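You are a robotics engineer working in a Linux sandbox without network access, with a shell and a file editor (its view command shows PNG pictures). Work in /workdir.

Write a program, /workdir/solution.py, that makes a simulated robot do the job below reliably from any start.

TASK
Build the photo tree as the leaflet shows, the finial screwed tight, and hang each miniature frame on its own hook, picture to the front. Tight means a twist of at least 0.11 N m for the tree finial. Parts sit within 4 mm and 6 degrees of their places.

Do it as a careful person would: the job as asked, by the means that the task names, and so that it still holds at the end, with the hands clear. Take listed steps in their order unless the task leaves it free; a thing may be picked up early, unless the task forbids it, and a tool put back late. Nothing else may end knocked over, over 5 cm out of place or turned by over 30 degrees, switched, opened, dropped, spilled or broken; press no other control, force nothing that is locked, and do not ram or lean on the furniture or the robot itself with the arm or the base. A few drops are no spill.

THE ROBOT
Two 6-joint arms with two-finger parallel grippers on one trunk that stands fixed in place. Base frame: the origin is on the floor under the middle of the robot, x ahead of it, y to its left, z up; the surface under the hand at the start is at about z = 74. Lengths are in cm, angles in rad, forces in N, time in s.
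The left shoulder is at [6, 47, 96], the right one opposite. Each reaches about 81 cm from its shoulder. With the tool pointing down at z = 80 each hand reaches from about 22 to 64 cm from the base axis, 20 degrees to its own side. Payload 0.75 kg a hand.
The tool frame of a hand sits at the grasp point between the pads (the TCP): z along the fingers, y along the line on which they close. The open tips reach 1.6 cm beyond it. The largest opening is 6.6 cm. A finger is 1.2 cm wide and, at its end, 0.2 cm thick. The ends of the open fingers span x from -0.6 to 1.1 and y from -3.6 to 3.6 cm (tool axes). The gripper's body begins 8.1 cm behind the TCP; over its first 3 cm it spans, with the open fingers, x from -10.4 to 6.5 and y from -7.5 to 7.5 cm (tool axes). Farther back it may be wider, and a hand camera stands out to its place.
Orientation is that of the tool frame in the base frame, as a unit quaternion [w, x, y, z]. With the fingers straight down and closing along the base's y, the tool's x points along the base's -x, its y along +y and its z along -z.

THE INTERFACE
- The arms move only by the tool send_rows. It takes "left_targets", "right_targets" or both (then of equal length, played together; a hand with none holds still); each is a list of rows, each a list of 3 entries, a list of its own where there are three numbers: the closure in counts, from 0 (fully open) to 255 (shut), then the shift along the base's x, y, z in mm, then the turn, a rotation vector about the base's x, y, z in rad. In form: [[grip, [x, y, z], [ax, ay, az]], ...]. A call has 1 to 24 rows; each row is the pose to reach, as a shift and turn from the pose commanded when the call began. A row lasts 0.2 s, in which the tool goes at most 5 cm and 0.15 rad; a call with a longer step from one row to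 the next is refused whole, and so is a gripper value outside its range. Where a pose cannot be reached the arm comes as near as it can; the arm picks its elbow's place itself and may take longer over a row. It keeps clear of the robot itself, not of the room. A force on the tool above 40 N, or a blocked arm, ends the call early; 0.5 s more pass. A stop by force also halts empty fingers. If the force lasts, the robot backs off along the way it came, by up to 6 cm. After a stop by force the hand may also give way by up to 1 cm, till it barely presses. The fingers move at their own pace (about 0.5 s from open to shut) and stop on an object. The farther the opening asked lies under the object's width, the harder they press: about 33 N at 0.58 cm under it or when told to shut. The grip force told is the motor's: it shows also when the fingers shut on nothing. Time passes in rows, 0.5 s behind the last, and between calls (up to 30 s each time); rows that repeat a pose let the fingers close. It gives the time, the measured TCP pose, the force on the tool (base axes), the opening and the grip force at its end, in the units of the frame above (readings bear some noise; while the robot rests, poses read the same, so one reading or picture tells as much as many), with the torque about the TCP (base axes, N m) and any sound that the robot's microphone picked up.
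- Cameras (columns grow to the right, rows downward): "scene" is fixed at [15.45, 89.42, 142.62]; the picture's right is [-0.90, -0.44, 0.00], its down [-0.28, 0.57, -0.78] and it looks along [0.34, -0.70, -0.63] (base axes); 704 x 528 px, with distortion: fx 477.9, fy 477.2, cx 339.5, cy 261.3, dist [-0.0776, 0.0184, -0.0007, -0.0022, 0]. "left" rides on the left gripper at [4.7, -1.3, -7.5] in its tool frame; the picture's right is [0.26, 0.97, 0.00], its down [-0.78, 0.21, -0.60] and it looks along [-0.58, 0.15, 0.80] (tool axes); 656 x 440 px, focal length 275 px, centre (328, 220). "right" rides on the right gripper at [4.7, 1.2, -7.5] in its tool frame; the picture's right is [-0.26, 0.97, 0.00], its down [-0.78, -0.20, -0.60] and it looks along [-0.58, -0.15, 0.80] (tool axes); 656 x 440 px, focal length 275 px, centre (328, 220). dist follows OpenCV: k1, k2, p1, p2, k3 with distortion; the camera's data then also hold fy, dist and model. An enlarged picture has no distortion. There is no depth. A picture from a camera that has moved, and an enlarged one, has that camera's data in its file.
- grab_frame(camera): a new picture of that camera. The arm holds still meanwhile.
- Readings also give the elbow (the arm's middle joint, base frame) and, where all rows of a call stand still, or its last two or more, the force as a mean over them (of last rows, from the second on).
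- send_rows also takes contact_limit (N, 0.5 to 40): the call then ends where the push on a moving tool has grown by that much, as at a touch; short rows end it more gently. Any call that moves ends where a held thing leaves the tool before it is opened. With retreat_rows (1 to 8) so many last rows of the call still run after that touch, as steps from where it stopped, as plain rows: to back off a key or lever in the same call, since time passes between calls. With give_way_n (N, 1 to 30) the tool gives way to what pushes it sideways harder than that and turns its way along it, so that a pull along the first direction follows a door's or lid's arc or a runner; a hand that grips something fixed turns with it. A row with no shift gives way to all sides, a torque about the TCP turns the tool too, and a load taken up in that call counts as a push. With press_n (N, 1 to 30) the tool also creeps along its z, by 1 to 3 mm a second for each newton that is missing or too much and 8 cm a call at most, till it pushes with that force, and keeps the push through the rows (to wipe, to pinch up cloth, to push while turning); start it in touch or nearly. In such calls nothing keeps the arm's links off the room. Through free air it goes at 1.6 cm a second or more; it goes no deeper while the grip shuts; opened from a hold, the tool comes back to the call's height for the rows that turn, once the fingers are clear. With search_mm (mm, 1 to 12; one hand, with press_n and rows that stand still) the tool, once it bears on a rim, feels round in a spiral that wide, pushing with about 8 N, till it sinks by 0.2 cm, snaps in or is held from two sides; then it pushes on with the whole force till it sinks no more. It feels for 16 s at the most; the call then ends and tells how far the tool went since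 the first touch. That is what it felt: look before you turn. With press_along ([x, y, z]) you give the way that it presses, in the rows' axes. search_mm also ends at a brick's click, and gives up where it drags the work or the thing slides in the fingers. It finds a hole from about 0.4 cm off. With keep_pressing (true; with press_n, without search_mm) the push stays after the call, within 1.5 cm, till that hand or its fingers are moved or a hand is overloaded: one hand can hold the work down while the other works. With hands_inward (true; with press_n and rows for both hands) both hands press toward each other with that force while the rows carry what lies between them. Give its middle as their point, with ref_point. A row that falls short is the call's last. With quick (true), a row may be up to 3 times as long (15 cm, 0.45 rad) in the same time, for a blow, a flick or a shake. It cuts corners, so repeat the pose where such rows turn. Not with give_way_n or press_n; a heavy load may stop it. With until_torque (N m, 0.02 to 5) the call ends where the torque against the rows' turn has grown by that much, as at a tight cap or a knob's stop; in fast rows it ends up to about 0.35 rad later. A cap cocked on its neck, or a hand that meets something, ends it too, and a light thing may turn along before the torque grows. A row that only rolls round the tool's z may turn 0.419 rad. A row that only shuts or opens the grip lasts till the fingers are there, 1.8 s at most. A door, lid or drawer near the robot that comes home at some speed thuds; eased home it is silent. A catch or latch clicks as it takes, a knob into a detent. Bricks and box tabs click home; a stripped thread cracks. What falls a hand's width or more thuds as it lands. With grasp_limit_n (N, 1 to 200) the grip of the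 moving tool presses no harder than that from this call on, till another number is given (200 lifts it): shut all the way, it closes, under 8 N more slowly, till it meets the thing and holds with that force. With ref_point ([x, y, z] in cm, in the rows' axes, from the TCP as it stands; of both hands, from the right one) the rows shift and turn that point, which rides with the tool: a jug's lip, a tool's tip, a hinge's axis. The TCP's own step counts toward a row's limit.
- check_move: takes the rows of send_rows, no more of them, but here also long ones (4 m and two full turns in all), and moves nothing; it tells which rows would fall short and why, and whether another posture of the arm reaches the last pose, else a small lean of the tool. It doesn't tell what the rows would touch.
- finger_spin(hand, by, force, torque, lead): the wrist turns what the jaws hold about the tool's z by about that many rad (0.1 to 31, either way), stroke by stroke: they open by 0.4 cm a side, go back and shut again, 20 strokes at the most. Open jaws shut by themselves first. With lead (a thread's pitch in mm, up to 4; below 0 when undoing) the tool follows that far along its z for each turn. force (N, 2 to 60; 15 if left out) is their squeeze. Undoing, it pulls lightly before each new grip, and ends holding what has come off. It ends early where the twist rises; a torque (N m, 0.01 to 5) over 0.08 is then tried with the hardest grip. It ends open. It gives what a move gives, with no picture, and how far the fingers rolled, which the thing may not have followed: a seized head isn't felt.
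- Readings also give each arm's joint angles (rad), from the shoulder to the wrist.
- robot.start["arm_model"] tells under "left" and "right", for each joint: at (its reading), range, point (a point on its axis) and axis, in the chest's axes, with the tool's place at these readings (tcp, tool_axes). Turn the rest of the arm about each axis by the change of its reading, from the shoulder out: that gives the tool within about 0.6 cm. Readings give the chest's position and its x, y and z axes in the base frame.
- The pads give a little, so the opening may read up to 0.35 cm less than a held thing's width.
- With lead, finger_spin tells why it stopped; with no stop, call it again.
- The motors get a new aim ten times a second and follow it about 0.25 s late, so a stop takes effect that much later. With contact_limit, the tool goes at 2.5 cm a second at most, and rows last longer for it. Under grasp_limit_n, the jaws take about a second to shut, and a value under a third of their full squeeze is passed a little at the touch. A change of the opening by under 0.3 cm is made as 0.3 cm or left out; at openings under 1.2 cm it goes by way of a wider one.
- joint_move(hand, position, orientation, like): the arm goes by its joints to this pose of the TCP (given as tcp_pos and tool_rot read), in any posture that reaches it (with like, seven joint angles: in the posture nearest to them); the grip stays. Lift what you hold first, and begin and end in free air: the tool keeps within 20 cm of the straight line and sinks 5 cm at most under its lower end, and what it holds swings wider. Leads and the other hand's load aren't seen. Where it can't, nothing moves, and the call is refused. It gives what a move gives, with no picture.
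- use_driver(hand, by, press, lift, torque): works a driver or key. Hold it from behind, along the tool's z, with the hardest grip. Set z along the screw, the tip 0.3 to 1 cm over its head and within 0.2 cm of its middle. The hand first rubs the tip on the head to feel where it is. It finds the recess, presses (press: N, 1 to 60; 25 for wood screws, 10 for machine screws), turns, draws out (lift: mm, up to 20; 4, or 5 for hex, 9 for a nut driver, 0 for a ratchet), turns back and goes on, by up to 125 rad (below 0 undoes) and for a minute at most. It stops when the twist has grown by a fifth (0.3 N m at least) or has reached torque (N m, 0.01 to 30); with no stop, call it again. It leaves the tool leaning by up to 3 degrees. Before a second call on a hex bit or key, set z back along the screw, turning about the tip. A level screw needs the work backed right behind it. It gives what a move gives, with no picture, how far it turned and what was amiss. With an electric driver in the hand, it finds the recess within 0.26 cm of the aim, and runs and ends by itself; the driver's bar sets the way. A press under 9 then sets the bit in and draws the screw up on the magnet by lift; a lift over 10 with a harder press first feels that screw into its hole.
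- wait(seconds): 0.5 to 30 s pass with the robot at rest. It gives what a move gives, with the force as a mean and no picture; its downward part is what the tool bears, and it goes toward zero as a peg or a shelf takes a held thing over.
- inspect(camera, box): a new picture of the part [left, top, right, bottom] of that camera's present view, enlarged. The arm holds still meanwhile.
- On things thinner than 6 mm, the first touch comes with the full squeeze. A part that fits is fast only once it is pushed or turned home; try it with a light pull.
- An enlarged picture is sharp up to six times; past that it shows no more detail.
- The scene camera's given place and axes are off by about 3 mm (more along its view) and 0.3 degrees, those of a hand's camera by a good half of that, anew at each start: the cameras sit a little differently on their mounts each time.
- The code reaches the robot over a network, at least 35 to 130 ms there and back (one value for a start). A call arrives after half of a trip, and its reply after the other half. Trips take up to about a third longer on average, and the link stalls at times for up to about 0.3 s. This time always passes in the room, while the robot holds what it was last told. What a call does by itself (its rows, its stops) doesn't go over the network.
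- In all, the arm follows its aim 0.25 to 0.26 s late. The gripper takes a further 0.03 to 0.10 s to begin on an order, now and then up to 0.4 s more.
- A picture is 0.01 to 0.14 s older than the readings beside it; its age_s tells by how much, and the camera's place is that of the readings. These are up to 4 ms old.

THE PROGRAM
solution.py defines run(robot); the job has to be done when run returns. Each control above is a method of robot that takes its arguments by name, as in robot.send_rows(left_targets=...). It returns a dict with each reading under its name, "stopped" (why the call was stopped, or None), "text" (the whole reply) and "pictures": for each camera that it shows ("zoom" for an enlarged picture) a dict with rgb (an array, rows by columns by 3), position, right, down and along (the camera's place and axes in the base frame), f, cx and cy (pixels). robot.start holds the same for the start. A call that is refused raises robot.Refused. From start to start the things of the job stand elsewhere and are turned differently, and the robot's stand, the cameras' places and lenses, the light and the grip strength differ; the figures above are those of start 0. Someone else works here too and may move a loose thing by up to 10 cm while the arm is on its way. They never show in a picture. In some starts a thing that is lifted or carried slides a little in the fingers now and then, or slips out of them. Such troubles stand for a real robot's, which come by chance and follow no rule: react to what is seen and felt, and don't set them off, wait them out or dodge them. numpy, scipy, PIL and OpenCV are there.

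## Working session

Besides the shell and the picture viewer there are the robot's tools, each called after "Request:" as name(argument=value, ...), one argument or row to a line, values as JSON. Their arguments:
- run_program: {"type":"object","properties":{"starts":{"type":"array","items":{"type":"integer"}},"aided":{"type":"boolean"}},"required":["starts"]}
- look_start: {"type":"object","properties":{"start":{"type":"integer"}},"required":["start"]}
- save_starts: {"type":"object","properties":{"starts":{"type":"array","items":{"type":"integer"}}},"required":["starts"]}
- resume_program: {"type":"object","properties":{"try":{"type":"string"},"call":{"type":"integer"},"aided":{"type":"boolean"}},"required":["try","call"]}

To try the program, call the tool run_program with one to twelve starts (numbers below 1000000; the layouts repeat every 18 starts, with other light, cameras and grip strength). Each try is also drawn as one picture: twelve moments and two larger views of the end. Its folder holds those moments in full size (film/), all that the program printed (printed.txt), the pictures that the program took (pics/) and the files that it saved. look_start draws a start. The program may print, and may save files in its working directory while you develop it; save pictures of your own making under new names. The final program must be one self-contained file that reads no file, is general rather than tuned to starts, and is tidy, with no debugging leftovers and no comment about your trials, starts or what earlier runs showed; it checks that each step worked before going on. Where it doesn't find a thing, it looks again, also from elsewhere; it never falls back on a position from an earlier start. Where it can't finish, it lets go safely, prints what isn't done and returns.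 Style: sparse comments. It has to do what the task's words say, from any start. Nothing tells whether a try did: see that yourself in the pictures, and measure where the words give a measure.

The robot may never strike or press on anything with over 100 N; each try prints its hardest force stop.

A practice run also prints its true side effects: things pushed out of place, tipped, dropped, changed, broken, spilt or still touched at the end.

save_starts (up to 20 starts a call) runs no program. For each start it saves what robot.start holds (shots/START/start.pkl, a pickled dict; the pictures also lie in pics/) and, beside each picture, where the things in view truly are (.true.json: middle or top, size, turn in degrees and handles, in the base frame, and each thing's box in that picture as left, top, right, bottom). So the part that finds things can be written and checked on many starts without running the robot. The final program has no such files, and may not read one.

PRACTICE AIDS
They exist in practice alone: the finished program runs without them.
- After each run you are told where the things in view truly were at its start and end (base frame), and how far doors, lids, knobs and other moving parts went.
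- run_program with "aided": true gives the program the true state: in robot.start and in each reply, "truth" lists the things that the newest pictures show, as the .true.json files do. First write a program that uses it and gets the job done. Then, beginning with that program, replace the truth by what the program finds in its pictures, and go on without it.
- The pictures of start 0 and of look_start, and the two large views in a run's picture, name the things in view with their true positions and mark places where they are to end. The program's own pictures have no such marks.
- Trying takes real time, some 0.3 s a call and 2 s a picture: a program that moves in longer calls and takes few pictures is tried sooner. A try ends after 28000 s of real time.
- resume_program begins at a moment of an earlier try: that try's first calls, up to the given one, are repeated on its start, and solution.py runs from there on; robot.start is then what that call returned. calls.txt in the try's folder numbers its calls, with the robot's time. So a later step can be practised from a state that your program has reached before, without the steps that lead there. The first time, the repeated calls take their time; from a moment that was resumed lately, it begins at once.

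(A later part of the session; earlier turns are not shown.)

```bash
cd /workdir; cat src/h_*.py src/i_*.py
```

```text
# ---------------------------------------------------------------- grasps and where parts may rest

BACK_OFF = 4.5


class Grasp:
    """A tool pose in a part's axes. A positive pitch puts the hand's camera on the lower side."""

    def __init__(self, point, closing, down, pitch, width, cost, spare=1.6, pinch=PINCH, firm=True):
        self.T = pointing(point, down, closing) @ turn(Y, -pitch) @ pose(-pinch)
        self.width, self.cost, self.wide, self.firm = width, cost, min(width + spare, OPEN), firm


class Berth:
    """A seat, in its owner's axes, with the shifts that lead a part from there into free air."""

    def __init__(self, kind, owner, seat, way, cost=0.0, depth=0.0, pivot=None):
        self.kind, self.owner, self.seat, self.shifts, self.cost, self.depth = kind, owner, seat, way, cost, depth
        self.pivot, self.back = pivot, 2.6 if kind == "stud" else BACK_OFF

    @property
    def base(self):
        return plumb(self.owner.T, self.pivot)

    @property
    def T(self):
        return self.base @ self.seat

    @property
    def way(self):
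        return [self.base @ pose(d) @ self.seat for d in self.shifts]


def peg(owner, seat, depth, cost=0.0):
    return Berth("peg", owner, seat, [Z * (depth + 2.0)], cost, depth)


def stud(trunk):
    """The finial slides half way down its stud before the thread takes."""
    return Berth("stud", trunk, shift(z=TRUNK_TOP + HUB_TOP + 0.5), [Z * 2.0], depth=0.5)


def hook(branch, side):
    x, z = KNOTS[branch.name][-1]
    prong, way = np.array([side * x, -1.3, z]), [Z * 1.05, np.array([0, -3.4, 1.05])]
    return Berth("hook", branch, pose(prong - Z * 7.415), way, pivot=prong)


def around(axis, start, step=15):
    return [rot(axis * a * DEG) @ start for a in range(0, 360, step)]


def makeshifts(points, closings, width, cost=3, **kw):
    """Grasps from all sides. They serve to move a part that lies badly to where it can be taken properly."""
    return [Grasp(point, way * c, down, 0, width, cost, 1.3, firm=False, **kw) for point, c in itertools.product(points, closings)
            for way in (-1, 1) for down in around(c, pointing(point, c)[:3, 0], 12)]


def trunk_grasps(part):
    low = 6.56 if part.model is THREADED_TRUNK else 7.05
    out = [Grasp(Z * (low + np.cos((abs(p) - 45) * DEG) * 0.71), c, -Z, p, 0.9, abs(p - 25) / 25)
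           for c in around(Z, X, 90) for p in range(-45, 61, 10)]
    if tilt_of(part.T) > 30:
        across = unit(cross(part.T[2, :3], Z))
        out += makeshifts([Z * 5.2, Z * 3.5, Z * 1.2], [rot(Z * a * DEG) @ across for a in (-20, 0, 20)], 2.05)
    return out


def branch_grasps(part):
    out = [Grasp(Z * 0.78, c, -Z, p, 2.19, abs(p - 5) / 25) for c in (Y, -Y) for p in range(-50, 51, 10)]
    out += [Grasp(Z * 0.78, rot(Z * a * DEG) @ c, -Z, p, 2.4, 4, 1.9, firm=False)
            for c in (Y, -Y) for a in (-20, 20) for p in range(-50, 51, 10)]
    out += makeshifts([(0, -0.6, 0.6), (0, 0.6, 0.6)], [Z], HUB_TOP)
    (x0, z0), (x1, z1), (x, z) = KNOTS[part.name]
    for side in (-1, 1):
        if part.name == "short":
            # Its leaf lies on the rod, so the fingers must close nearly across the leaf.
            along = unit(np.array([side * (x1 - x0), 0, z1 - z0]))
            out += makeshifts([(side * (x0 + x1) / 2, 0, (z0 + z1) / 2)], [rot(along * a * DEG) @ Y for a in (-16, 0, 16)], 0.69)
            out += makeshifts([(side * x, -1.25, z)], [rot(Y * a * DEG) @ X for a in (-30, -15, 0, 15, 30)], 0.38)
        else:
            along = unit(np.array([side * (x0 - 0.9), 0, z0 - 0.6]))
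            out += makeshifts([(side * (x0 / 2 + 0.65), 0, z0 / 2 + 0.3)], around(along, Y, 20)[:9], 0.69)
    return out


def finial_grasps(part):
    start = unit(cross(part.T[2, :3], Z)) if tilt_of(part.T) > 20 else X
    return makeshifts([Z * 1.5], [Z], 3.0) + [Grasp(Z * 2.0, c, -Z, p, 2.56, min(abs(p) / 15, 2), pinch=Z * 0.7)
                                              for c in around(Z, start, 30) for p in range(-180, 180, 6)]


def edge_grasps(height, width, cost):
    return [Grasp(Z * height, -way * X, -Z, way * p, width, cost + min(abs(p - 40) / 40, 2) + (way < 0) * 0.5)
            for way in (1, -1) for p in range(-180, 180, 6)]


def frame_grasps(part):
    out = edge_grasps(4.6, 5.2, 0) + edge_grasps(3.6, 5.2, 0.5)
    if part.tumbled:
        out += makeshifts([Z * 1.2], [X], 5.2) + makeshifts(grid((-1.9, 1.9), [0], [2.9]), [Z], 5.8)
        out += makeshifts(grid((-1.9, 1.9), [0], (0.8, 5.0)), [Y], 0.92)
    return out


def plate_grasps(part):
    out = [Grasp((x, 0, 2.15), c, -Z, p, 0.36, 1.5) for x in (-2, 0, 2) for c in (Y, -Y) for p in range(-45, 46, 15)]
    if part.tumbled:
        out += makeshifts(grid((-2.2, 0, 2.2), [0], [1.4]), [Z], 2.8) + makeshifts(grid((-2.2, 2.2), [0], (0.65, 2.15)), [Y], 0.36)
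    return edge_grasps(2.05, 6.0, 0) + out


def foot_grasps(part):
    sides = [(c, 0.9, 0) for c in around(Z, X, 90)] + [(c, 1.2, 6) for c in around(Z, unit(X + Y), 90)]
    return [Grasp(Z * 2.85, c, -Z, p, width, cost + abs(p) / 30, firm=not cost) for c, width, cost in sides for p in range(-40, 61, 10)]


def grasps_of(part):
    """The grasps for a part as it lies, raised a little where the fingertips would reach under it.

    Those cost more that have failed, or from which the hand's camera sees the part edge on."""
    kinds = {"trunk": trunk_grasps, "branch": branch_grasps, "finial": finial_grasps, "frame": frame_grasps,
             "plate": plate_grasps, "foot": foot_grasps}
    grasps, up = kinds[part.kind](part), part.T[2, :3]
    floor = (part.model.points @ up).min() + 0.14
    for grasp in grasps:
        lack = floor - (apply(grasp.T, finger_model(round(grasp.wide, 1)).points) @ up).min()
        if 0 < lack < 0.65:
            grasp.T, grasp.cost = pose(up * lack) @ grasp.T, grasp.cost + 4 * lack
        eye = apply(grasp.T, HAND_EYE)
        aside = {"finial": norm(eye[:2]), "frame": abs(eye[1]), "plate": abs(eye[1])}.get(part.kind, np.inf)
        grasp.cost += 6 * (aside < 3) + 3 * sum(abs(T - grasp.T).max() < 0.3 for T in part.failed)
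    return grasps


class Planner:
    """Finds the grasps and resting places by which a part gets from where it is to one of its goals."""

    def __init__(self, site, part, holder=None):
        self.part, self.holder = part, holder
        self.rooms = {arm: Room(site, arm, [part]) for arm in site.arms}
        for arm, room in self.rooms.items():
            other = site.other(arm)
            room.other = other.balls(other.rest if other is holder else other.parked())
        self.options = list(itertools.product(site.arms, grasps_of(part)))
        if holder:
            self.options.append((holder, holder.grasp))
            holder.grasp.T = inv(part.local)

    def rough(self, berth):
        """The cost of each grasp at this berth, from reach and the table alone."""
        cost = np.empty(len(self.options))
        for arm in self.rooms:
            mine = np.array([a is arm for a, _ in self.options])
            G = np.array([g.T for a, g in self.options if a is arm])
            tool = berth.T @ G
            strain = np.max([arm.strain(T) for T in (tool, tool @ shift(z=-berth.back), berth.way[-1] @ G)], 0).min(-1)
            lowest = (tool[:, 2, :3] @ palm_model(arm.side).points.T).min(1) + tool[:, 2, 3]
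            cost[mine] = np.where((lowest > TABLE + 0.3) & (tool[:, 2, 2] < 0.55), strain + 6 * np.maximum(tool[:, 2, 2], 0), np.inf)
        return cost + berth.cost + [g.cost / 2 + 16 * (berth.kind != "table" and not g.firm) for _, g in self.options]

    def squeeze(self, berth, arm, grasp):
        """The added cost for tight room at this berth, infinite where the hand does not fit."""
        room, tool = self.rooms[arm], berth.T @ grasp.T
        wide, shut = finger_model(round(grasp.wide, 1)), finger_model(round(grasp.width, 1))
        tips, body, held = 0.6, 1.5, arm is self.holder and grasp is arm.grasp
        for model, least in ((wide, 0.08), (shut, -0.25), (palm_model(arm.side), 0.08)):
            if not held and model.clearance(apply(inv(grasp.T), self.part.model.cloud), 1) < least:
                return np.inf
        poses = [(wide, tool @ shift(z=-back)) for back in (0, 1, 2, berth.back)]
        for a, b in zip([berth.T] + berth.way, berth.way):
            poses += [(shut, (a + (b - a) * t) @ grasp.T) for t in (0.5, 1)]
        tools = np.array([T for _, T in poses])
        if np.isinf(arm.strain(tools).max(0)).all():
            return np.inf
        for (model, T), angles in zip(poses, arm.angles(tools)):
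            tips, body = min(tips, room.clearance(model, T, 0.6)), min(body, room.body(angles[0], 1.5))
            if tips < 0.08 - 0.15 * held or body < 0.25 - 0.15 * held:
                return np.inf
        return 3 * (0.6 - tips) + 2 * (1.5 - body)

    def plan(self, start, goals, stops=(), hops=1):
        """The first arm and grasp, the berth to bring the part to, and the whole cost. None if there is no way."""
        berths = ([start] if start else []) + list(goals) + list(stops)
        first, last = int(bool(start)), int(bool(start)) + len(goals)
        cost, checked = np.array([self.rough(b) for b in berths]), set()
        held = np.r_[np.full(len(self.options) - 1, np.inf), 0]
        for _ in range(1500):
            taken, left = [cost[0] if start else held], []
            for _ in range(hops):
                left.append(taken[-1] + cost)
                arrival = left[-1][last:].min(1, initial=np.inf)[:, None] + 4
                taken.append((arrival + cost[last:]).min(0, initial=np.inf))
            hop = int(np.argmin([total[first:last].min() for total in left]))
            b = first + left[hop][first:last].min(1).argmin()
            if not np.isfinite(left[hop][b].min()):
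                return None
            edges, whole = [], left[hop][b].min()
            for k in range(hop, -1, -1):
                g, target = left[k][b].argmin(), b
                b = last + (left[k - 1][last:].min(1) + cost[last:, g]).argmin() if k else 0
                edges += [(target, g)] + ([(b, g)] if k or start else [])
            fresh = [edge for edge in edges if edge not in checked]
            if not fresh:
                return *self.options[g], berths[target], whole
            for b, g in fresh:
                cost[b, g] += self.squeeze(berths[b], *self.options[g])
                checked.add((b, g))
        return None


# ---------------------------------------------------------------- finding things

RESTING = {"board": [np.eye(4)], "foot": [np.eye(4)],
           "trunk": [np.eye(4)] + [turn(X, 90) @ turn(Z, a) for a in (0, 30, 60)],
           "branch": [turn(X, a) for a in (0, 61, -113, 180)],
           "finial": [turn(X, a) for a in (0, 90, 72, 140, 180)],
           "frame": [turn(X, a) for a in (0, 90, -90)] + [turn(Y, a) for a in (90, -90)],
           "plate": [turn(X, a) for a in (0, -90)]}
PATTERNED = {"frame": 0.06, "plate": 0.15}
TABLE_AREA = grid(range(24, 78, 2), range(-58, 66, 2), [TABLE + 2])


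def patch(point, radius):
    return TABLE_AREA[norm(TABLE_AREA[:, :2] - point[:2]) < radius]


def rest_on(model, R, height=0.0):
    return shift(z=height - (model.points @ R[2, :3]).min()) @ R


def outline_of(thing):
    return apply(thing.T, thing.model.points)


def pattern(picture, points, things):
    """How much the colour changes from point to point in this grid."""
    u, depth = picture.project(points)
    rgb = cv2.GaussianBlur(picture.rgb.astype(np.float32), (0, 0), 0.5 + 0.04 * picture.f / depth.mean())
    colour, seen = np.log(pick(rgb.transpose(2, 0, 1), u) + 4), picture.shows(points.reshape(-1, 3), things).reshape(depth.shape)
    steps = [(abs(c[:, :-2] + c[:, 2:] - 2 * c[:, 1:-1]).max(0))[s[:-2] & s[2:]] for c, s in ((colour, seen), (colour.swapaxes(1, 2), seen.T))]
    return np.concatenate(steps).mean() if seen.mean() > 0.4 else np.nan


class Finder(Site):
    def __init__(self, robot):
        super().__init__(robot)
        self.branch_board = self.add("board", "branch board", BRANCH_BOARD)
        self.frame_board = self.add("board", "frame board", FRAME_BOARD)
        self.foot = self.add("foot", "foot", FOOT)
        kit = [("trunk", name, THREADED_TRUNK if name == "threaded trunk" else PLAIN_TRUNK) for name in TRUNK_SPOTS]
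        kit += [("frame", *item) for item in FRAMES.items()] + [("branch", *item) for item in BRANCHES.items()]
        self.parts = {name: self.add(kind, name, model) for kind, name, model in kit + [("plate", "plate", PLATE), ("finial", "finial", FINIAL)]}
        self.parts["foot"] = self.foot

    def search(self, eye, area, margin=2):
        """A picture of the area, ready to be searched. None if the camera sees too little of it."""
        if not eye or self.lens(eye).shows(area).sum() < min(0.3 * len(area), 20):
            return None
        picture = self.shoot(eye, area, margin)
        fit(self.belief, picture, self.things, self.things)
        return Search(picture, self.things, area) if picture.shows(area).any() else None

    def views(self, area):
        """Searches of the area: from the scene camera, then piece by piece from the hands."""
        for arm in self.arms:
            self.park(arm)
        yield self.search(self.scene, area)
        while len(area):
            target = area[(cdist(area, area) < 12).sum(1).argmax()]
            yield self.search(self.gaze(target, 30), patch(target, 18))
            area = area[norm(area - target) > 12]

    def candidates(self, thing, searches, rests, slop, count):
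        model, loose = thing.model, thing.kind not in ("board", "foot")
        guesses = []
        for search, level in itertools.product(searches, (0.3 * loose, FOOT_TOP)[:1 + (loose and self.foot in self.things)]):
            T = search.guesses(model, [rest_on(model, R, level) for R in rests], (0, 360) if loose else (-165, -15), count)
            off_foot = norm(T[:, :2] @ np.r_[model.centre, 1] - self.foot.T[:2, 3]) if self.foot in self.things else np.full(len(T), 99)
            guesses.append(T[off_foot < 8 if level == FOOT_TOP else (off_foot > 6.5) | (np.arange(len(T)) == 0)])
        return climb(searches, model, np.concatenate(guesses), slop, loose)

    def locate(self, thing, areas=(), berths=()):
        """Find a thing: at one of these berths, in one of these areas, or else anywhere on the table."""
        self.lose(thing)
        for area in [*areas, TABLE_AREA]:
            for board in [t for t in self.things if t.kind == thing.kind == "board"]:
                area = area[board.model.depth(apply(inv(board.T), area)) > 7]
            for search in filter(None, self.views(area)):
                slop = 0.5 + thing.model.radius / 20
                found = self.candidates(thing, [search], RESTING[thing.kind], slop, 60000)
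                if berths:
                    found += climb([search], thing.model, np.array([berth.T for berth in berths]), 0.4, True)
                for T, score in sorted(found, key=lambda option: -option[1])[:3]:
                    note("candidate", thing.name, np.round(T[:3, 3], 1), f"{score:.2f}", search.picture.eye.name)  #D
                    if score > 0.5 and self.pin_down(thing, T, berths):
                        return
        raise Trouble(f"the {thing.name} is nowhere to be seen")

    def pin_down(self, thing, T, berths):
        """Look closely where the thing seems to be, from two sides if possible, and settle on its pose."""
        model, centre, loose = thing.model, apply(T, thing.model.centre), thing.kind not in ("board", "foot")
        area = np.vstack([apply(T, model.cloud[::9]), patch(centre, min(model.radius, 5) + 1)])
        searches = [self.search(self.scene, area)]
        if thing.kind != "board" or not searches[0]:
            searches.append(self.search(self.gaze(centre, 20 + model.radius / 2), area))
        searches = list(filter(None, searches))
        if not searches:
            return False
        slop = 0.3 + model.radius / 30
        found = [self.candidates(thing, searches, [R], slop, 12000)[0] for R in RESTING[thing.kind]]
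        found = [(*option, None) for option in found + climb(searches, model, np.array([T] * 20), slop, loose)]
        for berth in berths:
            if norm(apply(berth.T, model.centre) - centre) < 5 + model.radius:
                T, score = climb(searches, model, np.array([berth.T] * 10), 0.3, True)[0]
                if norm(apply(T, model.points) - apply(berth.T, model.points)).mean() < 0.9:
                    found.append((berth.T, score + 0.03, berth))
        note("rests", [f"{tilt_of(T):.0f}:{score:.2f}{'b' * bool(b)}" for T, score, b in found], len(searches))  #D
        T, score, berth = max(found, key=lambda option: option[1])
        least = 0.47 if not loose else 0.6 if berth or len(searches) > 1 else 0.68
        if score < least or (thing.kind == "board" and not self.stock(thing, T, searches)):
            return False
        if berth:
            self.place(thing, berth.owner, berth.seat, spread(0.2, 0.3, 2, 4), berth)
        else:
            self.place(thing, None, T, spread(0.3, 0.3, 4, 4) if loose else spread(0.5, 0.02, 0.05, 3))
        sights = [fit(self.belief, search.picture, self.things, self.things).get(thing) for search in searches]
        note("pinned", thing.name, np.round(apply(thing.T, model.centre), 1), f"{yaw_of(thing.T):.0f} {tilt_of(thing.T):.0f}", [s and round(float(s.match.mean()), 2) for s in sights])  #D
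        if max(s.match.mean() if s else 0 for s in sights) < (0.35 if thing.kind == "board" else 0.5):
            self.lose(thing)
        elif thing.kind in ("frame", "plate") and not berth:
            thing.tumbled = True
            self.read_face(thing, searches[-1].picture)
        return thing in self.things

    def read_face(self, part, picture):
        """A frame or the plate has the same outline either way round, but only its front is patterned."""
        eye = unit(apply(inv(part.T), picture.eye.T[:3, 3]) - part.model.centre)
        side, others, flip = np.sign(eye[1]), [t for t in self.things if t is not part], np.eye(4)
        bands = [(1.5, 2.35), (0.45, 1.3)] if part.kind == "plate" else [(1.1, 4.8)]
        grids = [np.stack(np.meshgrid(np.arange(-1.5, 1.6, 0.2), [side * 0.2], np.arange(*band, 0.2)), -1)[0] for band in bands]
        busy = [pattern(picture, apply(part.T, points), others) for points in grids]
        note("face", part.name, np.round(eye, 2), np.round(busy, 3))  #D
        if abs(eye[1]) > 0.4 and np.isfinite(busy).all():
            front = max(busy) > PATTERNED[part.kind]
            if front == (side > 0):
                flip = turn(Z, 180)
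            if front and np.argmax(busy):
                flip = flip @ pose(2 * part.model.centre) @ turn(Y, 180)
        self.turn_round(part, flip)

    def turn_round(self, part, flip):
        """Give a part another of the poses that look alike. What is known of its place stays."""
        before = part.axes()
        part.local = part.local @ flip
        F = np.eye(len(self.belief.cov))
        F[part.at, part.at] = np.linalg.solve(part.axes(), before)
        self.belief.cov = F @ self.belief.cov @ F.T

    def load_of(self, board):
        """The parts that come on this board, and the places that it has for them."""
        names, spots = (TRUNK_SPOTS, TRUNK_SPOTS.values()) if board is self.branch_board else ([*HOOKS, "plate"], [*HOLDERS, PLATE_SPOT])
        return [self.parts[name] for name in names], np.array([shift(*at, BOARD_TOP) for at in spots])

    def stock(self, board, T, searches):
        """Place the parts that are seen standing on the board at this pose. Tells whether there are enough of them."""
        parts, seats = self.load_of(board)
        if set(parts) & set(self.things):
            return True
        scores = np.max([[search.score(part.model, T @ seats, 0.3) for part in parts] for search in searches], 0)
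        pairs = [(i, k) for i, k in zip(*linear_sum_assignment(-scores)) if scores[i, k] > 0.52]
        note("stock", np.round(scores[linear_sum_assignment(-scores)], 2), [(parts[i].name[:3], int(k)) for i, k in pairs])  #D
        for i, k in pairs if len(pairs) > len(seats) / 2 else ():
            self.place(parts[i], board, seats[k], spread(0.1, 0.02, 0.4, 1.5))
        return len(pairs) > len(seats) / 2

    def restock(self, board):
        """Tell the parts on a board apart again, from close by."""
        parts, seats = self.load_of(board)
        area = np.vstack([apply(board.T @ seat, parts[0].model.cloud[::9]) for seat in seats])
        pictures = [self.shoot(eye, area, 2) for eye in (self.gaze(area.mean(0), 24), self.scene) if eye]
        for picture in filter(None, pictures):
            fit(self.belief, picture, self.things, self.things)
        for part in parts:
            self.lose(part)
        self.stock(board, board.T, [Search(picture, self.things, area) for picture in pictures if picture and picture.shows(area).any()])

    def calibrate(self, arm, target):
        """Learn the arm's errors from two views of known things, and its camera's from the fingers."""
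        for heading, opening in ((-20 * arm.side, OPEN), (-70 * arm.side, 2.0)):
            if self.gaze(target, 25, [arm], heading) or self.gaze(target, 32, [arm], heading):
                arm.jaws(opening)
                self.look(arm.camera)
                arm.fingers.model = finger_model(arm.opening)
                picture = self.shoot(arm.camera, apply(arm.T, grid([0.3], (-opening / 2 - 0.8, opening / 2 + 0.8), (1.6, -1.5))))
                picture.blockers = []
                fit(self.belief, picture, [arm.fingers], [arm.fingers])
                seen = self.look(arm.camera)
                note("calibrated", {t.name[:6]: f"{s.match.mean():.2f}" for t, s in seen.items()}, np.round(arm.error[:6] * 1000))  #D

    def find_edge(self):
        """Measure where the table begins in front of the foot."""
        y, xs = self.foot.T[1, 3], np.arange(18, self.foot.T[0, 3] - 7, 0.25)
        area = grid(xs, y + np.arange(-12, 13), [TABLE])
        search = self.search(self.gaze(np.array([28, y, TABLE]), 30), area)
        if not search:
            raise Trouble("the table's edge cannot be seen")
        u = search.picture.project(area)[0]
        votes = ((pick(search.chance("table"), u) - 0.5) * pick(search.free, u)).reshape(len(xs), -1).sum(1)
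        self.table.local[:2, 3] = xs[::-1][np.cumsum(votes[::-1]).argmax()], y
        note("edge", self.table.local[:2, 3], self.foot.T[:2, 3])  #D

    def homes(self, thing):
        """The berths in which a part may have come."""
        if thing.kind == "branch":
            seat = shift(*SEATS[thing.name], BOARD_TOP + 1.2)
            return [Berth("table", self.branch_board, seat @ turn(Z, a), [Z * 3.0]) for a in (90, -90)]
        board = self.branch_board if thing.kind == "trunk" else self.frame_board
        parts, seats = self.load_of(board)
        return [Berth("table", board, seat, [Z * 3.0]) for seat in seats if thing in parts]

    def survey(self):
        for board in (self.branch_board, self.frame_board):
            self.locate(board)
        self.calibrate(self.right, self.frame_board.T[:3, 3])
        self.calibrate(self.left, self.branch_board.T[:3, 3])
        self.restock(self.branch_board)
        self.locate(self.foot, [patch((self.branch_board.T + self.frame_board.T)[:3, 3] / 2, 20)])
        self.find_edge()
        for thing in list(self.lost):
            board = self.frame_board if thing.kind in ("frame", "plate") else self.branch_board
            self.locate(thing, [patch(board.T[:3, 3], 30)], self.homes(thing))
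```

```bash
cd /workdir; sed -n 1,360p src/j_job.py
```

```text
# ---------------------------------------------------------------- handling

STROKE = 4.2
BAIL = Z * BAIL_TOP
STEADY = {"trunk": [0, 0, 90], "branch": [0, 0, 0, 61, -113], "finial": [0, 90], "frame": [-90, 90], "plate": [-90, 90]}
HANGING = np.array([0.1, 0.4, 0.05, 0.5 * DEG, 0.5 * DEG, 4 * DEG])
SLIDE = np.array([0.25, 0.01, 0.25, 0.2 * DEG, 3 * DEG, 0.2 * DEG])


def close_to(thing, point, radius):
    """The points of a thing's surface near a point of its own, in base axes."""
    cloud = thing.model.cloud if thing.model else point[None]
    return apply(thing.T, cloud[norm(cloud - point) < radius])


class Handler(Finder):
    """Takes parts and sets them down, watching them as it does."""

    def watch(self, arm, points, needed, wide=True, sure=0.0):
        """Measure from where the arm is: the whole view, then the region round the points from both cameras."""
        if arm.held:
            arm.held.loosen(SLIDE, PINCH)
        for doubt in (0.6, 2, 0):
            views = [self.look(arm.camera)] if wide else []
            views.append(self.look(arm.camera, points))
            if self.lens(self.scene).shows(points).mean() > 0.3:
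                views.append(self.look(self.scene, points))
            marks = {thing: [view[thing].match.mean() for view in views if thing in view and len(view[thing].P) > 14] for thing in needed}
            weak, wide = [thing for thing, mark in marks.items() if mark and (min(mark) < 0.35 or max(mark) < sure)], True
            if not weak:
                break
            note("WEAK", [(t.name, np.round(marks[t], 2)) for t in weak])  #D
            if doubt and set(weak) & set(self.tree()):
                self.follow_tree(arm.camera)
            for thing in weak:
                if thing is arm.held:
                    thing.loosen(doubt * (3 * SLIDE + spread(0, 0, 4, 4)), PINCH)
                else:
                    self.unsettle(thing, doubt)
        for thing in weak:
            if max(marks[thing]) < max(sure, 0.5) or (np.mean(marks[thing]) < 0.42 and thing not in self.tree()):
                raise Missing(thing)
        return {thing: min(mark, default=9) for thing, mark in marks.items()}  #D

    def unsettle(self, thing, amount):
        """Allow that a thing has moved: within its play if it is in the tree, else with what it stands on."""
        if thing in self.tree():
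            self.stir(1.2 * amount, 3 * amount)
            thing.loosen(amount * spread(0.1, 0.15, 1, 3))
        elif thing.kind in ("board", "foot"):
            thing.loosen(amount * spread(0.5, 0, 0, 3))
        else:
            thing.loosen(amount * spread(0.6, 0.15, 2, 6))
            if thing.parent in (self.branch_board, self.frame_board):
                self.unsettle(thing.parent, amount / 2)

    def tree(self):
        """The parts that the foot carries."""
        things = [self.foot]
        for thing in things:
            things += [t for t in self.things if t.parent is thing]
        return things[1:]

    def covered(self, thing):
        """Whether it is a piece of the stem with the next one on top of it."""
        return any(thing is self.parts[a] and self.parts[b] in self.tree() for a, b in zip(STACK, [*STACK, "finial"][1:]))

    def stir(self, lean, spin):
        """The pieces of the stem have play, and may have moved within it. Those of the trunk tend to tip together."""
        together = np.zeros((len(self.belief.cov), 2))
        for thing in self.tree():
            if thing.name in STACK:
                thing.loosen(spread(0.005, 0.01 * lean, 0.5 * lean, spin))
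                together[thing.at][3:] = thing.base[:2, :3].T * lean * DEG * (thing.kind == "trunk")
            elif thing.kind == "frame":
                thing.loosen(spread(0.02, 0, lean, spin), apply(thing.local, BAIL))
        self.belief.cov += together @ together.T

    def assume_upright(self):
        for thing in self.tree():
            if thing.name in STACK:
                thing.put(thing.parent, shift(z=STACK[thing.name][1]) @ turn(Z, yaw_of(thing.local)), spread(0.03, 0.03, 0.3, 1))
            elif thing.kind == "frame" and thing.berth:
                thing.put(thing.parent, thing.berth.seat, HANGING, thing.pivot)

    def twists(self):
        return wrap(np.array([yaw_of(self.parts[name].T) for name in KNOTS]) - yaw_of(self.foot.T))

    def follow_tree(self, eye=None):
        """A frame's weight can tip the stem over to the end of its play, or back. The jolt can shift the frames."""
        tree = self.tree()
        frames = [thing for thing in tree if thing.kind == "frame"]
        for afresh in (False, True, True):
            if afresh:
                self.assume_upright()
            self.stir(1.6, 1.5)
            for frame in frames:
                frame.loosen(HANGING)
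            pictures = [self.shoot(self.scene, np.vstack([outline_of(thing) for thing in tree])), eye and self.shoot(eye)]
            views = [fit(self.belief, picture, targets, self.things)
                     for targets in ([t for t in self.things if t not in frames], frames) for picture in pictures if picture]
            marks = [s.match.mean() for view in views for t, s in view.items() if t in tree and len(s.P) > 20]
            note("tree", np.round((inv(self.foot.T) @ self.parts["finial"].T)[:2, 3], 2), self.twists(), np.round(sorted(marks)[:3], 2))  #D
            if min(marks, default=1) > 0.35:
                return

    def grip(self, arm, part, grasp, way, back=BACK_OFF, squeeze=200):
        """Close the hand on a part where it rests; `way` are the poses it is to have afterwards."""
        self.park(self.other(arm))
        self.travel(arm, part.T @ grasp.T @ shift(z=-back), [T @ grasp.T for T in [part.T, *way]], grasp.wide)
        self.unsettle(part, 0.4)
        for ahead, within, tries in ((2.4, 0.2, 2), (0, 0.12, 6)):
            before = apply(part.T @ grasp.T, PINCH)
            match = self.watch(arm, close_to(part, apply(grasp.T, PINCH), 4.5), [part])
            note("confirm", part.name, f"{match.get(part, 0):.2f}", np.round(10 * (apply(part.T @ grasp.T, PINCH) - before), 1))  #D
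            if norm(apply(part.T @ grasp.T, PINCH) - before) > 0.8:
                raise Trouble(f"the {part.name} has moved")
            arm.settle(part.T @ grasp.T @ shift(z=-ahead), within, tries=tries)
        miss = gap(arm.T, part.T @ grasp.T)  #D
        arm.jaws(0, grasp_limit_n=squeeze)
        note("gripped", part.name, arm.opening, grasp.width, mm(miss))  #D
        if not max(grasp.width - 0.4, grasp.width / 3) < arm.opening < grasp.width + 0.3:
            part.failed.append(grasp.T)
            self.let_go(arm, grasp.wide, back)
            raise Missing(part)

    def hold(self, arm, part, grasp, berth):
        self.grip(arm, part, grasp, berth.way, berth.back)
        part.pass_to(arm, spread(0.1, 0.1, 1.5, 1.5) * (1 if grasp.firm else 2))
        arm.held, arm.grasp = part, grasp

    def take(self, arm, part, grasp, berth):
        self.hold(arm, part, grasp, berth)
        if berth.kind == "hook":
            self.unhook(arm, berth)
        else:
            arm.line(pose(berth.owner.T[:3, :3] @ berth.shifts[0]) @ arm.T, 0.8)
            if berth.owner in (self.branch_board, self.frame_board):
                self.unsettle(berth.owner, 0.2)
        local = part.local  #D
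        match = self.watch(arm, outline_of(part), [part]).get(part, 0)
        note("in hand", part.name, f"{match:.2f}", mm(gap(part.local, local)))  #D
        if part.tumbled:
            self.read_face(part, self.shoot(arm.camera, outline_of(part)))

    def unhook(self, arm, berth):
        lift, out = berth.shifts
        for _ in range(4):
            arm.settle(self.tool_for(arm, berth, lift), 0.2, apply(arm.held.local, BAIL), 2)
            self.follow_tree(arm.camera)
            self.measure(arm, berth, BAIL, False)
            if self.offset(arm, berth, BAIL)[2] > 0.75:
                break
        arm.line(self.tool_for(arm, berth, out), 0.8)

    def let_go(self, arm, opening, back=BACK_OFF):
        arm.jaws(opening)
        arm.held = None
        arm.line(arm.T @ shift(z=-back))

    def leave(self, arm, berth, sigma):
        part = arm.held
        self.place(part, berth.owner, berth.seat, sigma, berth)
        self.let_go(arm, arm.grasp.wide, berth.back)
        if berth.kind == "hook":
            self.follow_tree(arm.camera)
        match = self.watch(arm, outline_of(part), [part], sure=0.62).get(part, 0)
        note("left", part.name, f"{match:.2f}", mm(gap(part.local, berth.seat)))  #D

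    def tool_for(self, arm, berth, d):
        """The tool pose that holds the part shifted by d from its seat."""
        return berth.base @ pose(d) @ berth.seat @ inv(arm.held.local)

    def approach(self, arm, berth):
        seated = self.tool_for(arm, berth, 0 * Z)
        self.travel(arm, self.tool_for(arm, berth, berth.shifts[-1]), [seated, seated @ shift(z=-berth.back)])

    def offset(self, arm, berth, point=0 * Z):
        return gap(inv(berth.base) @ arm.held.T @ pose(point), berth.seat @ pose(point))

    def measure(self, arm, berth, point, wide=True):
        """Look at a point of the held part and at the place where it is to go."""
        part, local = arm.held, arm.held.local
        points = np.vstack([close_to(part, point, 3.3), close_to(berth.owner, apply(berth.seat, point), 3.3)])
        branches = [thing for thing in self.tree() if thing.parent is berth.owner and thing.kind == "branch"]
        match = self.watch(arm, points, [part, berth.owner, *branches], wide)
        note("measure", f"{match.get(part, 0):.2f} {match.get(berth.owner, 0):.2f}", mm(self.offset(arm, berth)), "slid", mm(gap(part.local, local)), f"doubt {part.doubt(berth.owner, point):.3f}")  #D

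    def sink(self, arm, berth, aside, step=0.4):
        """Lower the part toward its seat till it stops."""
        stalls, height = 0, self.offset(arm, berth)[2]
        while stalls < 2 and height > -0.3:
            before = height
            arm.line(self.tool_for(arm, berth, aside + Z * (height - step)), 0.4, touching=True)
            height = self.offset(arm, berth)[2]
            stalls = stalls + 1 + (height < 0.15) if before - height < 0.1 else 0
            note("  down", mm(self.offset(arm, berth)), arm.reply[arm.name + "_wrist_force"])  #D

    def coax(self, arm, berth, entry):
        """Nudge a flat part across its slot till the lower corner drops in, then along it to the end, and straighten it."""
        origin, along = arm.held.local[:3, 3], berth.seat[:3, 0]
        for _ in range(7):
            self.unsettle(berth.owner, 0.15)
            self.measure(arm, berth, 0 * Z, False)
            miss = self.offset(arm, entry)[:3]
            if miss[2] > 0.42:
                arm.urge(-0.25 * np.sign(miss[1]) * berth.base[:3, 1], origin)
            elif miss @ along < 0.2:
                arm.urge(0.3 * berth.T[:3, 0], origin)
            else:
                self.sink(arm, entry, 0.35 * along)
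                return self.sink(arm, berth, 0.05 * along)

    def insert(self, arm, berth):
        """Slide the held part down onto a tenon or into a slot. If it catches, try a little to each side."""
        origin, entry = arm.held.local[:3, 3], berth
        if arm.held.kind in ("plate", "frame"):
            # A flat part goes in by one corner, and the end of the slot then lines it up.
            entry = peg(berth.owner, shift(z=berth.depth - 0.24) @ berth.seat @ shift(x=-0.25) @ turn(Y, 6), 0.55)
        self.approach(arm, berth)
        self.measure(arm, berth, 0 * Z)
        for aside in 0.07 * np.array([0 * X, 0 * X, -Y, Y, X, -X, 0 * X]):
            arm.settle(self.tool_for(arm, entry, Z * (entry.depth + 0.45)), 0.15, origin, 3)
            self.measure(arm, berth, 0 * Z, False)
            arm.settle(self.tool_for(arm, entry, aside + Z * (entry.depth + 0.15)), 0.06, origin, 8, (1, 1, 2.5))
            note("ready", mm(self.offset(arm, entry)))  #D
            self.sink(arm, entry, aside)
            if entry is not berth:
                self.coax(arm, berth, entry)
            self.stir(0.6, 0.5)
            self.measure(arm, berth, 0 * Z, berth.owner in self.tree())
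            miss = self.offset(arm, berth)[:3]
            if -0.35 < miss[2] < max(0.2, berth.depth - 0.9) and norm(miss[:2]) < 0.5:
                return
            arm.line(self.tool_for(arm, berth, miss * (1, 1, 0) + Z * (entry.depth + 0.7)), 0.8)
            if berth.owner in self.tree():
                self.follow_tree(arm.camera)
        raise Trouble(f"the {arm.held.name} does not go in")

    def hang(self, arm, berth):
        (lift, out), stages = berth.shifts, []
        if norm(self.offset(arm, berth, BAIL)[:3]) > 1.6:
            self.approach(arm, berth)
            stages = [(out + Y * 0.9, 0.15), (lift, 0.2)]
        self.stir(0.7, 1)
        self.measure(arm, berth, BAIL - Z)
        for d, within in stages + [(Z * 0.15, 0.15)]:
            for _ in range(3):
                arm.settle(self.tool_for(arm, berth, d), within, apply(arm.held.local, BAIL), 4)
                self.stir(0.3, 0.3)
                self.measure(arm, berth, BAIL - Z, False)
                miss = abs(self.offset(arm, berth, BAIL)[:3] - d)
                if (miss < (0.4, 0.7, 0.45)).all():
                    break
            else:
                raise Trouble(f"the {arm.held.name} frame misses its hook")

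    def lay(self, arm, berth):
        self.approach(arm, berth)
        self.measure(arm, berth, 0 * Z)
        arm.settle(self.tool_for(arm, berth, Z * 0.5), 0.2, arm.held.local[:3, 3], 3)
        self.sink(arm, berth, 0 * Z)

    def set_down(self, arm, berth):
        how, doubt = {"hook": (self.hang, HANGING),
                      "table": (self.lay, spread(0.3, 0.1, 2, 4))}.get(berth.kind, (self.insert, spread(0.05, 0.15, 1.5, 3)))
        try:
            how(arm, berth)
        except Trouble:
            if arm.holds() and norm(self.offset(arm, berth)[:3]) < norm(berth.shifts[-1]) - 0.5:
                start = self.offset(arm, berth)[:3] * (1, 1, 0)
                for d in berth.shifts:
                    arm.line(self.tool_for(arm, berth, start + d), 0.8)
            raise
        self.leave(arm, berth, doubt)


# ---------------------------------------------------------------- the job

def in_way(model, T, sweep, margin):
    return any(FOOT.clearance(apply(inv(at) @ T, model.cloud), margin) < margin for at in sweep)


class Job(Handler):
    def __init__(self, robot):
        super().__init__(robot)
        self.surveyed, self.site, self.done, self.touch_ups = False, None, [], 0

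    def plan(self, part, goals, stops, patience=2):
        holder = next((arm for arm in self.arms if arm.held is part), None)
        start = None if holder else self.berth_of(part)
        planner = Planner(self, part, holder)
        found = planner.plan(start, goals)
        for enough in [8] + [np.inf] * patience:
            if not found or found[-1] > enough:
                stops += self.stops_for(part)
                found = planner.plan(start, goals, stops, 4)
        return found

    def bring(self, part, goals):
        """Get the part into a hand that can put it at one of the goals. Returns that arm and goal."""
        stops = []
        for _ in range(10):
            found = self.plan(part, goals, stops)
            if not found:
                if part.parent not in self.arms and not part.berth:
                    self.shove(part)
                raise Trouble(f"no way to handle the {part.name}")
            arm, grasp, berth, cost = found
            note("plan", part.name, arm.name, "goal" if berth in goals else (berth.kind, np.round(berth.T[:3, 3], 1)), np.round(grasp.T[:3, 1:3].T.ravel(), 2), f"{cost:.1f}")  #D
            if arm.held is not part:
                self.take(arm, part, grasp, self.berth_of(part))
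                snap(self, part.name + " in hand")  #D
            elif berth in goals:
                return arm, berth
            else:
                self.set_down(arm, berth)
        raise Trouble(f"the {part.name} does not get to its place")

    def berth_of(self, part):
        if part.berth:
            return Berth(part.berth.kind, part.parent, part.local, part.berth.shifts, pivot=part.pivot)
        return Berth("table", self.table, inv(self.table.T) @ part.T, [Z * 3.0])

    def free_spots(self, part, avoid=(), count=50):
        """Places on the table for the part, within reach, clear of other things and of the foot at the poses to avoid."""
        room, spots, model = Room(self, self.left, [part]), [], part.model
        rests = [(rest_on(model, turn(X, tilt)), 0.5) for tilt in STEADY[part.kind]]
        if part.parent in self.arms and not part.parent.grasp.firm:
            rests.append((rest_on(model, facing(0, 20) @ pose(R=part.local), 0.3), 20))
        for i in range(30 * count):
            rest, cost = rests[len(spots) % len(rests) if i % 3 else 0]
            seat = shift(*RANDOM.uniform((-50, 6), (50, 36))) @ turn(Z, RANDOM.uniform(0, 360)) @ rest
            T, points = self.table.T @ seat, apply(seat, model.points)
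            if (len(spots) < count and min(norm((T[:3, 3] - arm.shoulder)[:2]) for arm in self.arms) < 64 and points[:, 1].min() > 2
                    and LEAFLET.clearance(points, 2) >= 2 and room.to_things(model, T, 2.5) >= 2.5 and not in_way(model, T, avoid, 4)):
                spots.append(Berth("table", self.table, seat, [Z * 3.0], cost))
        return spots

    def shove(self, part):
        """Push a part that no grasp fits toward a free place, with the shut fingers."""
        spots = np.array([spot.T[:3, 3] for spot in self.free_spots(part, count=150)])
        cloud, centre, shut = apply(part.T, part.model.cloud), apply(part.T, part.model.centre), finger_model(0.0)
        turns = np.array([facing(yaw, pitch) @ turn(Z, roll) @ pose(-PINCH)
                          for yaw, pitch, roll in grid(range(0, 360, 20), range(5, 70, 15), (0, 90, 180))])
        turns[:, 2, 3] = cloud[:, 2].min() + min(np.ptp(cloud[:, 2]) / 3, 0.4) - (turns[:, 2, :3] @ shut.points.T).min(1)
        rooms, options = Planner(self, part).rooms, []
        for way in around(Z, X, 20):
            if min(rooms[self.left].to_things(part.model, pose(way * d + Z * 0.6) @ part.T, 1) for d in (1, 2, 3, 4)) > 0:
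                behind = ((cloud - centre) @ way)[abs((cloud - centre) @ cross(Z, way)) < 0.8].min() - 1.3
                paths = np.stack([pose(centre * (1, 1, 0) + way * (behind + d)) @ turns @ shift(z=-back)
                                  for d, back in ((0, 3), (0, 0), (2, 0), (4, 0), (6, 0), (6, 3))], 1)
                left = norm((spots - centre - 5 * way)[:, :2]).min()
                for arm in self.arms:
                    costs = arm.strain(paths).max(1)[:, 0] + left - 2 * paths[:, 1, 2, 2] ** 2
                    options += [(cost, arm, path) for cost, path in zip(costs, paths) if cost < np.inf]
        for _, arm, path in sorted(options, key=lambda option: option[0]):
            if (all(shut.clearance(apply(inv(T), cloud), 1) > 0.3 for T in path[:2])
                    and all(rooms[arm].freedom(q, 0, 0.5) > 0.06 for q in arm.angles(path)[:, 0])):
                note("shove", part.name, arm.name, np.round(path[4, :3, 3] - path[1, :3, 3], 1), np.round(path[1, :3, 2], 2))  #D
```

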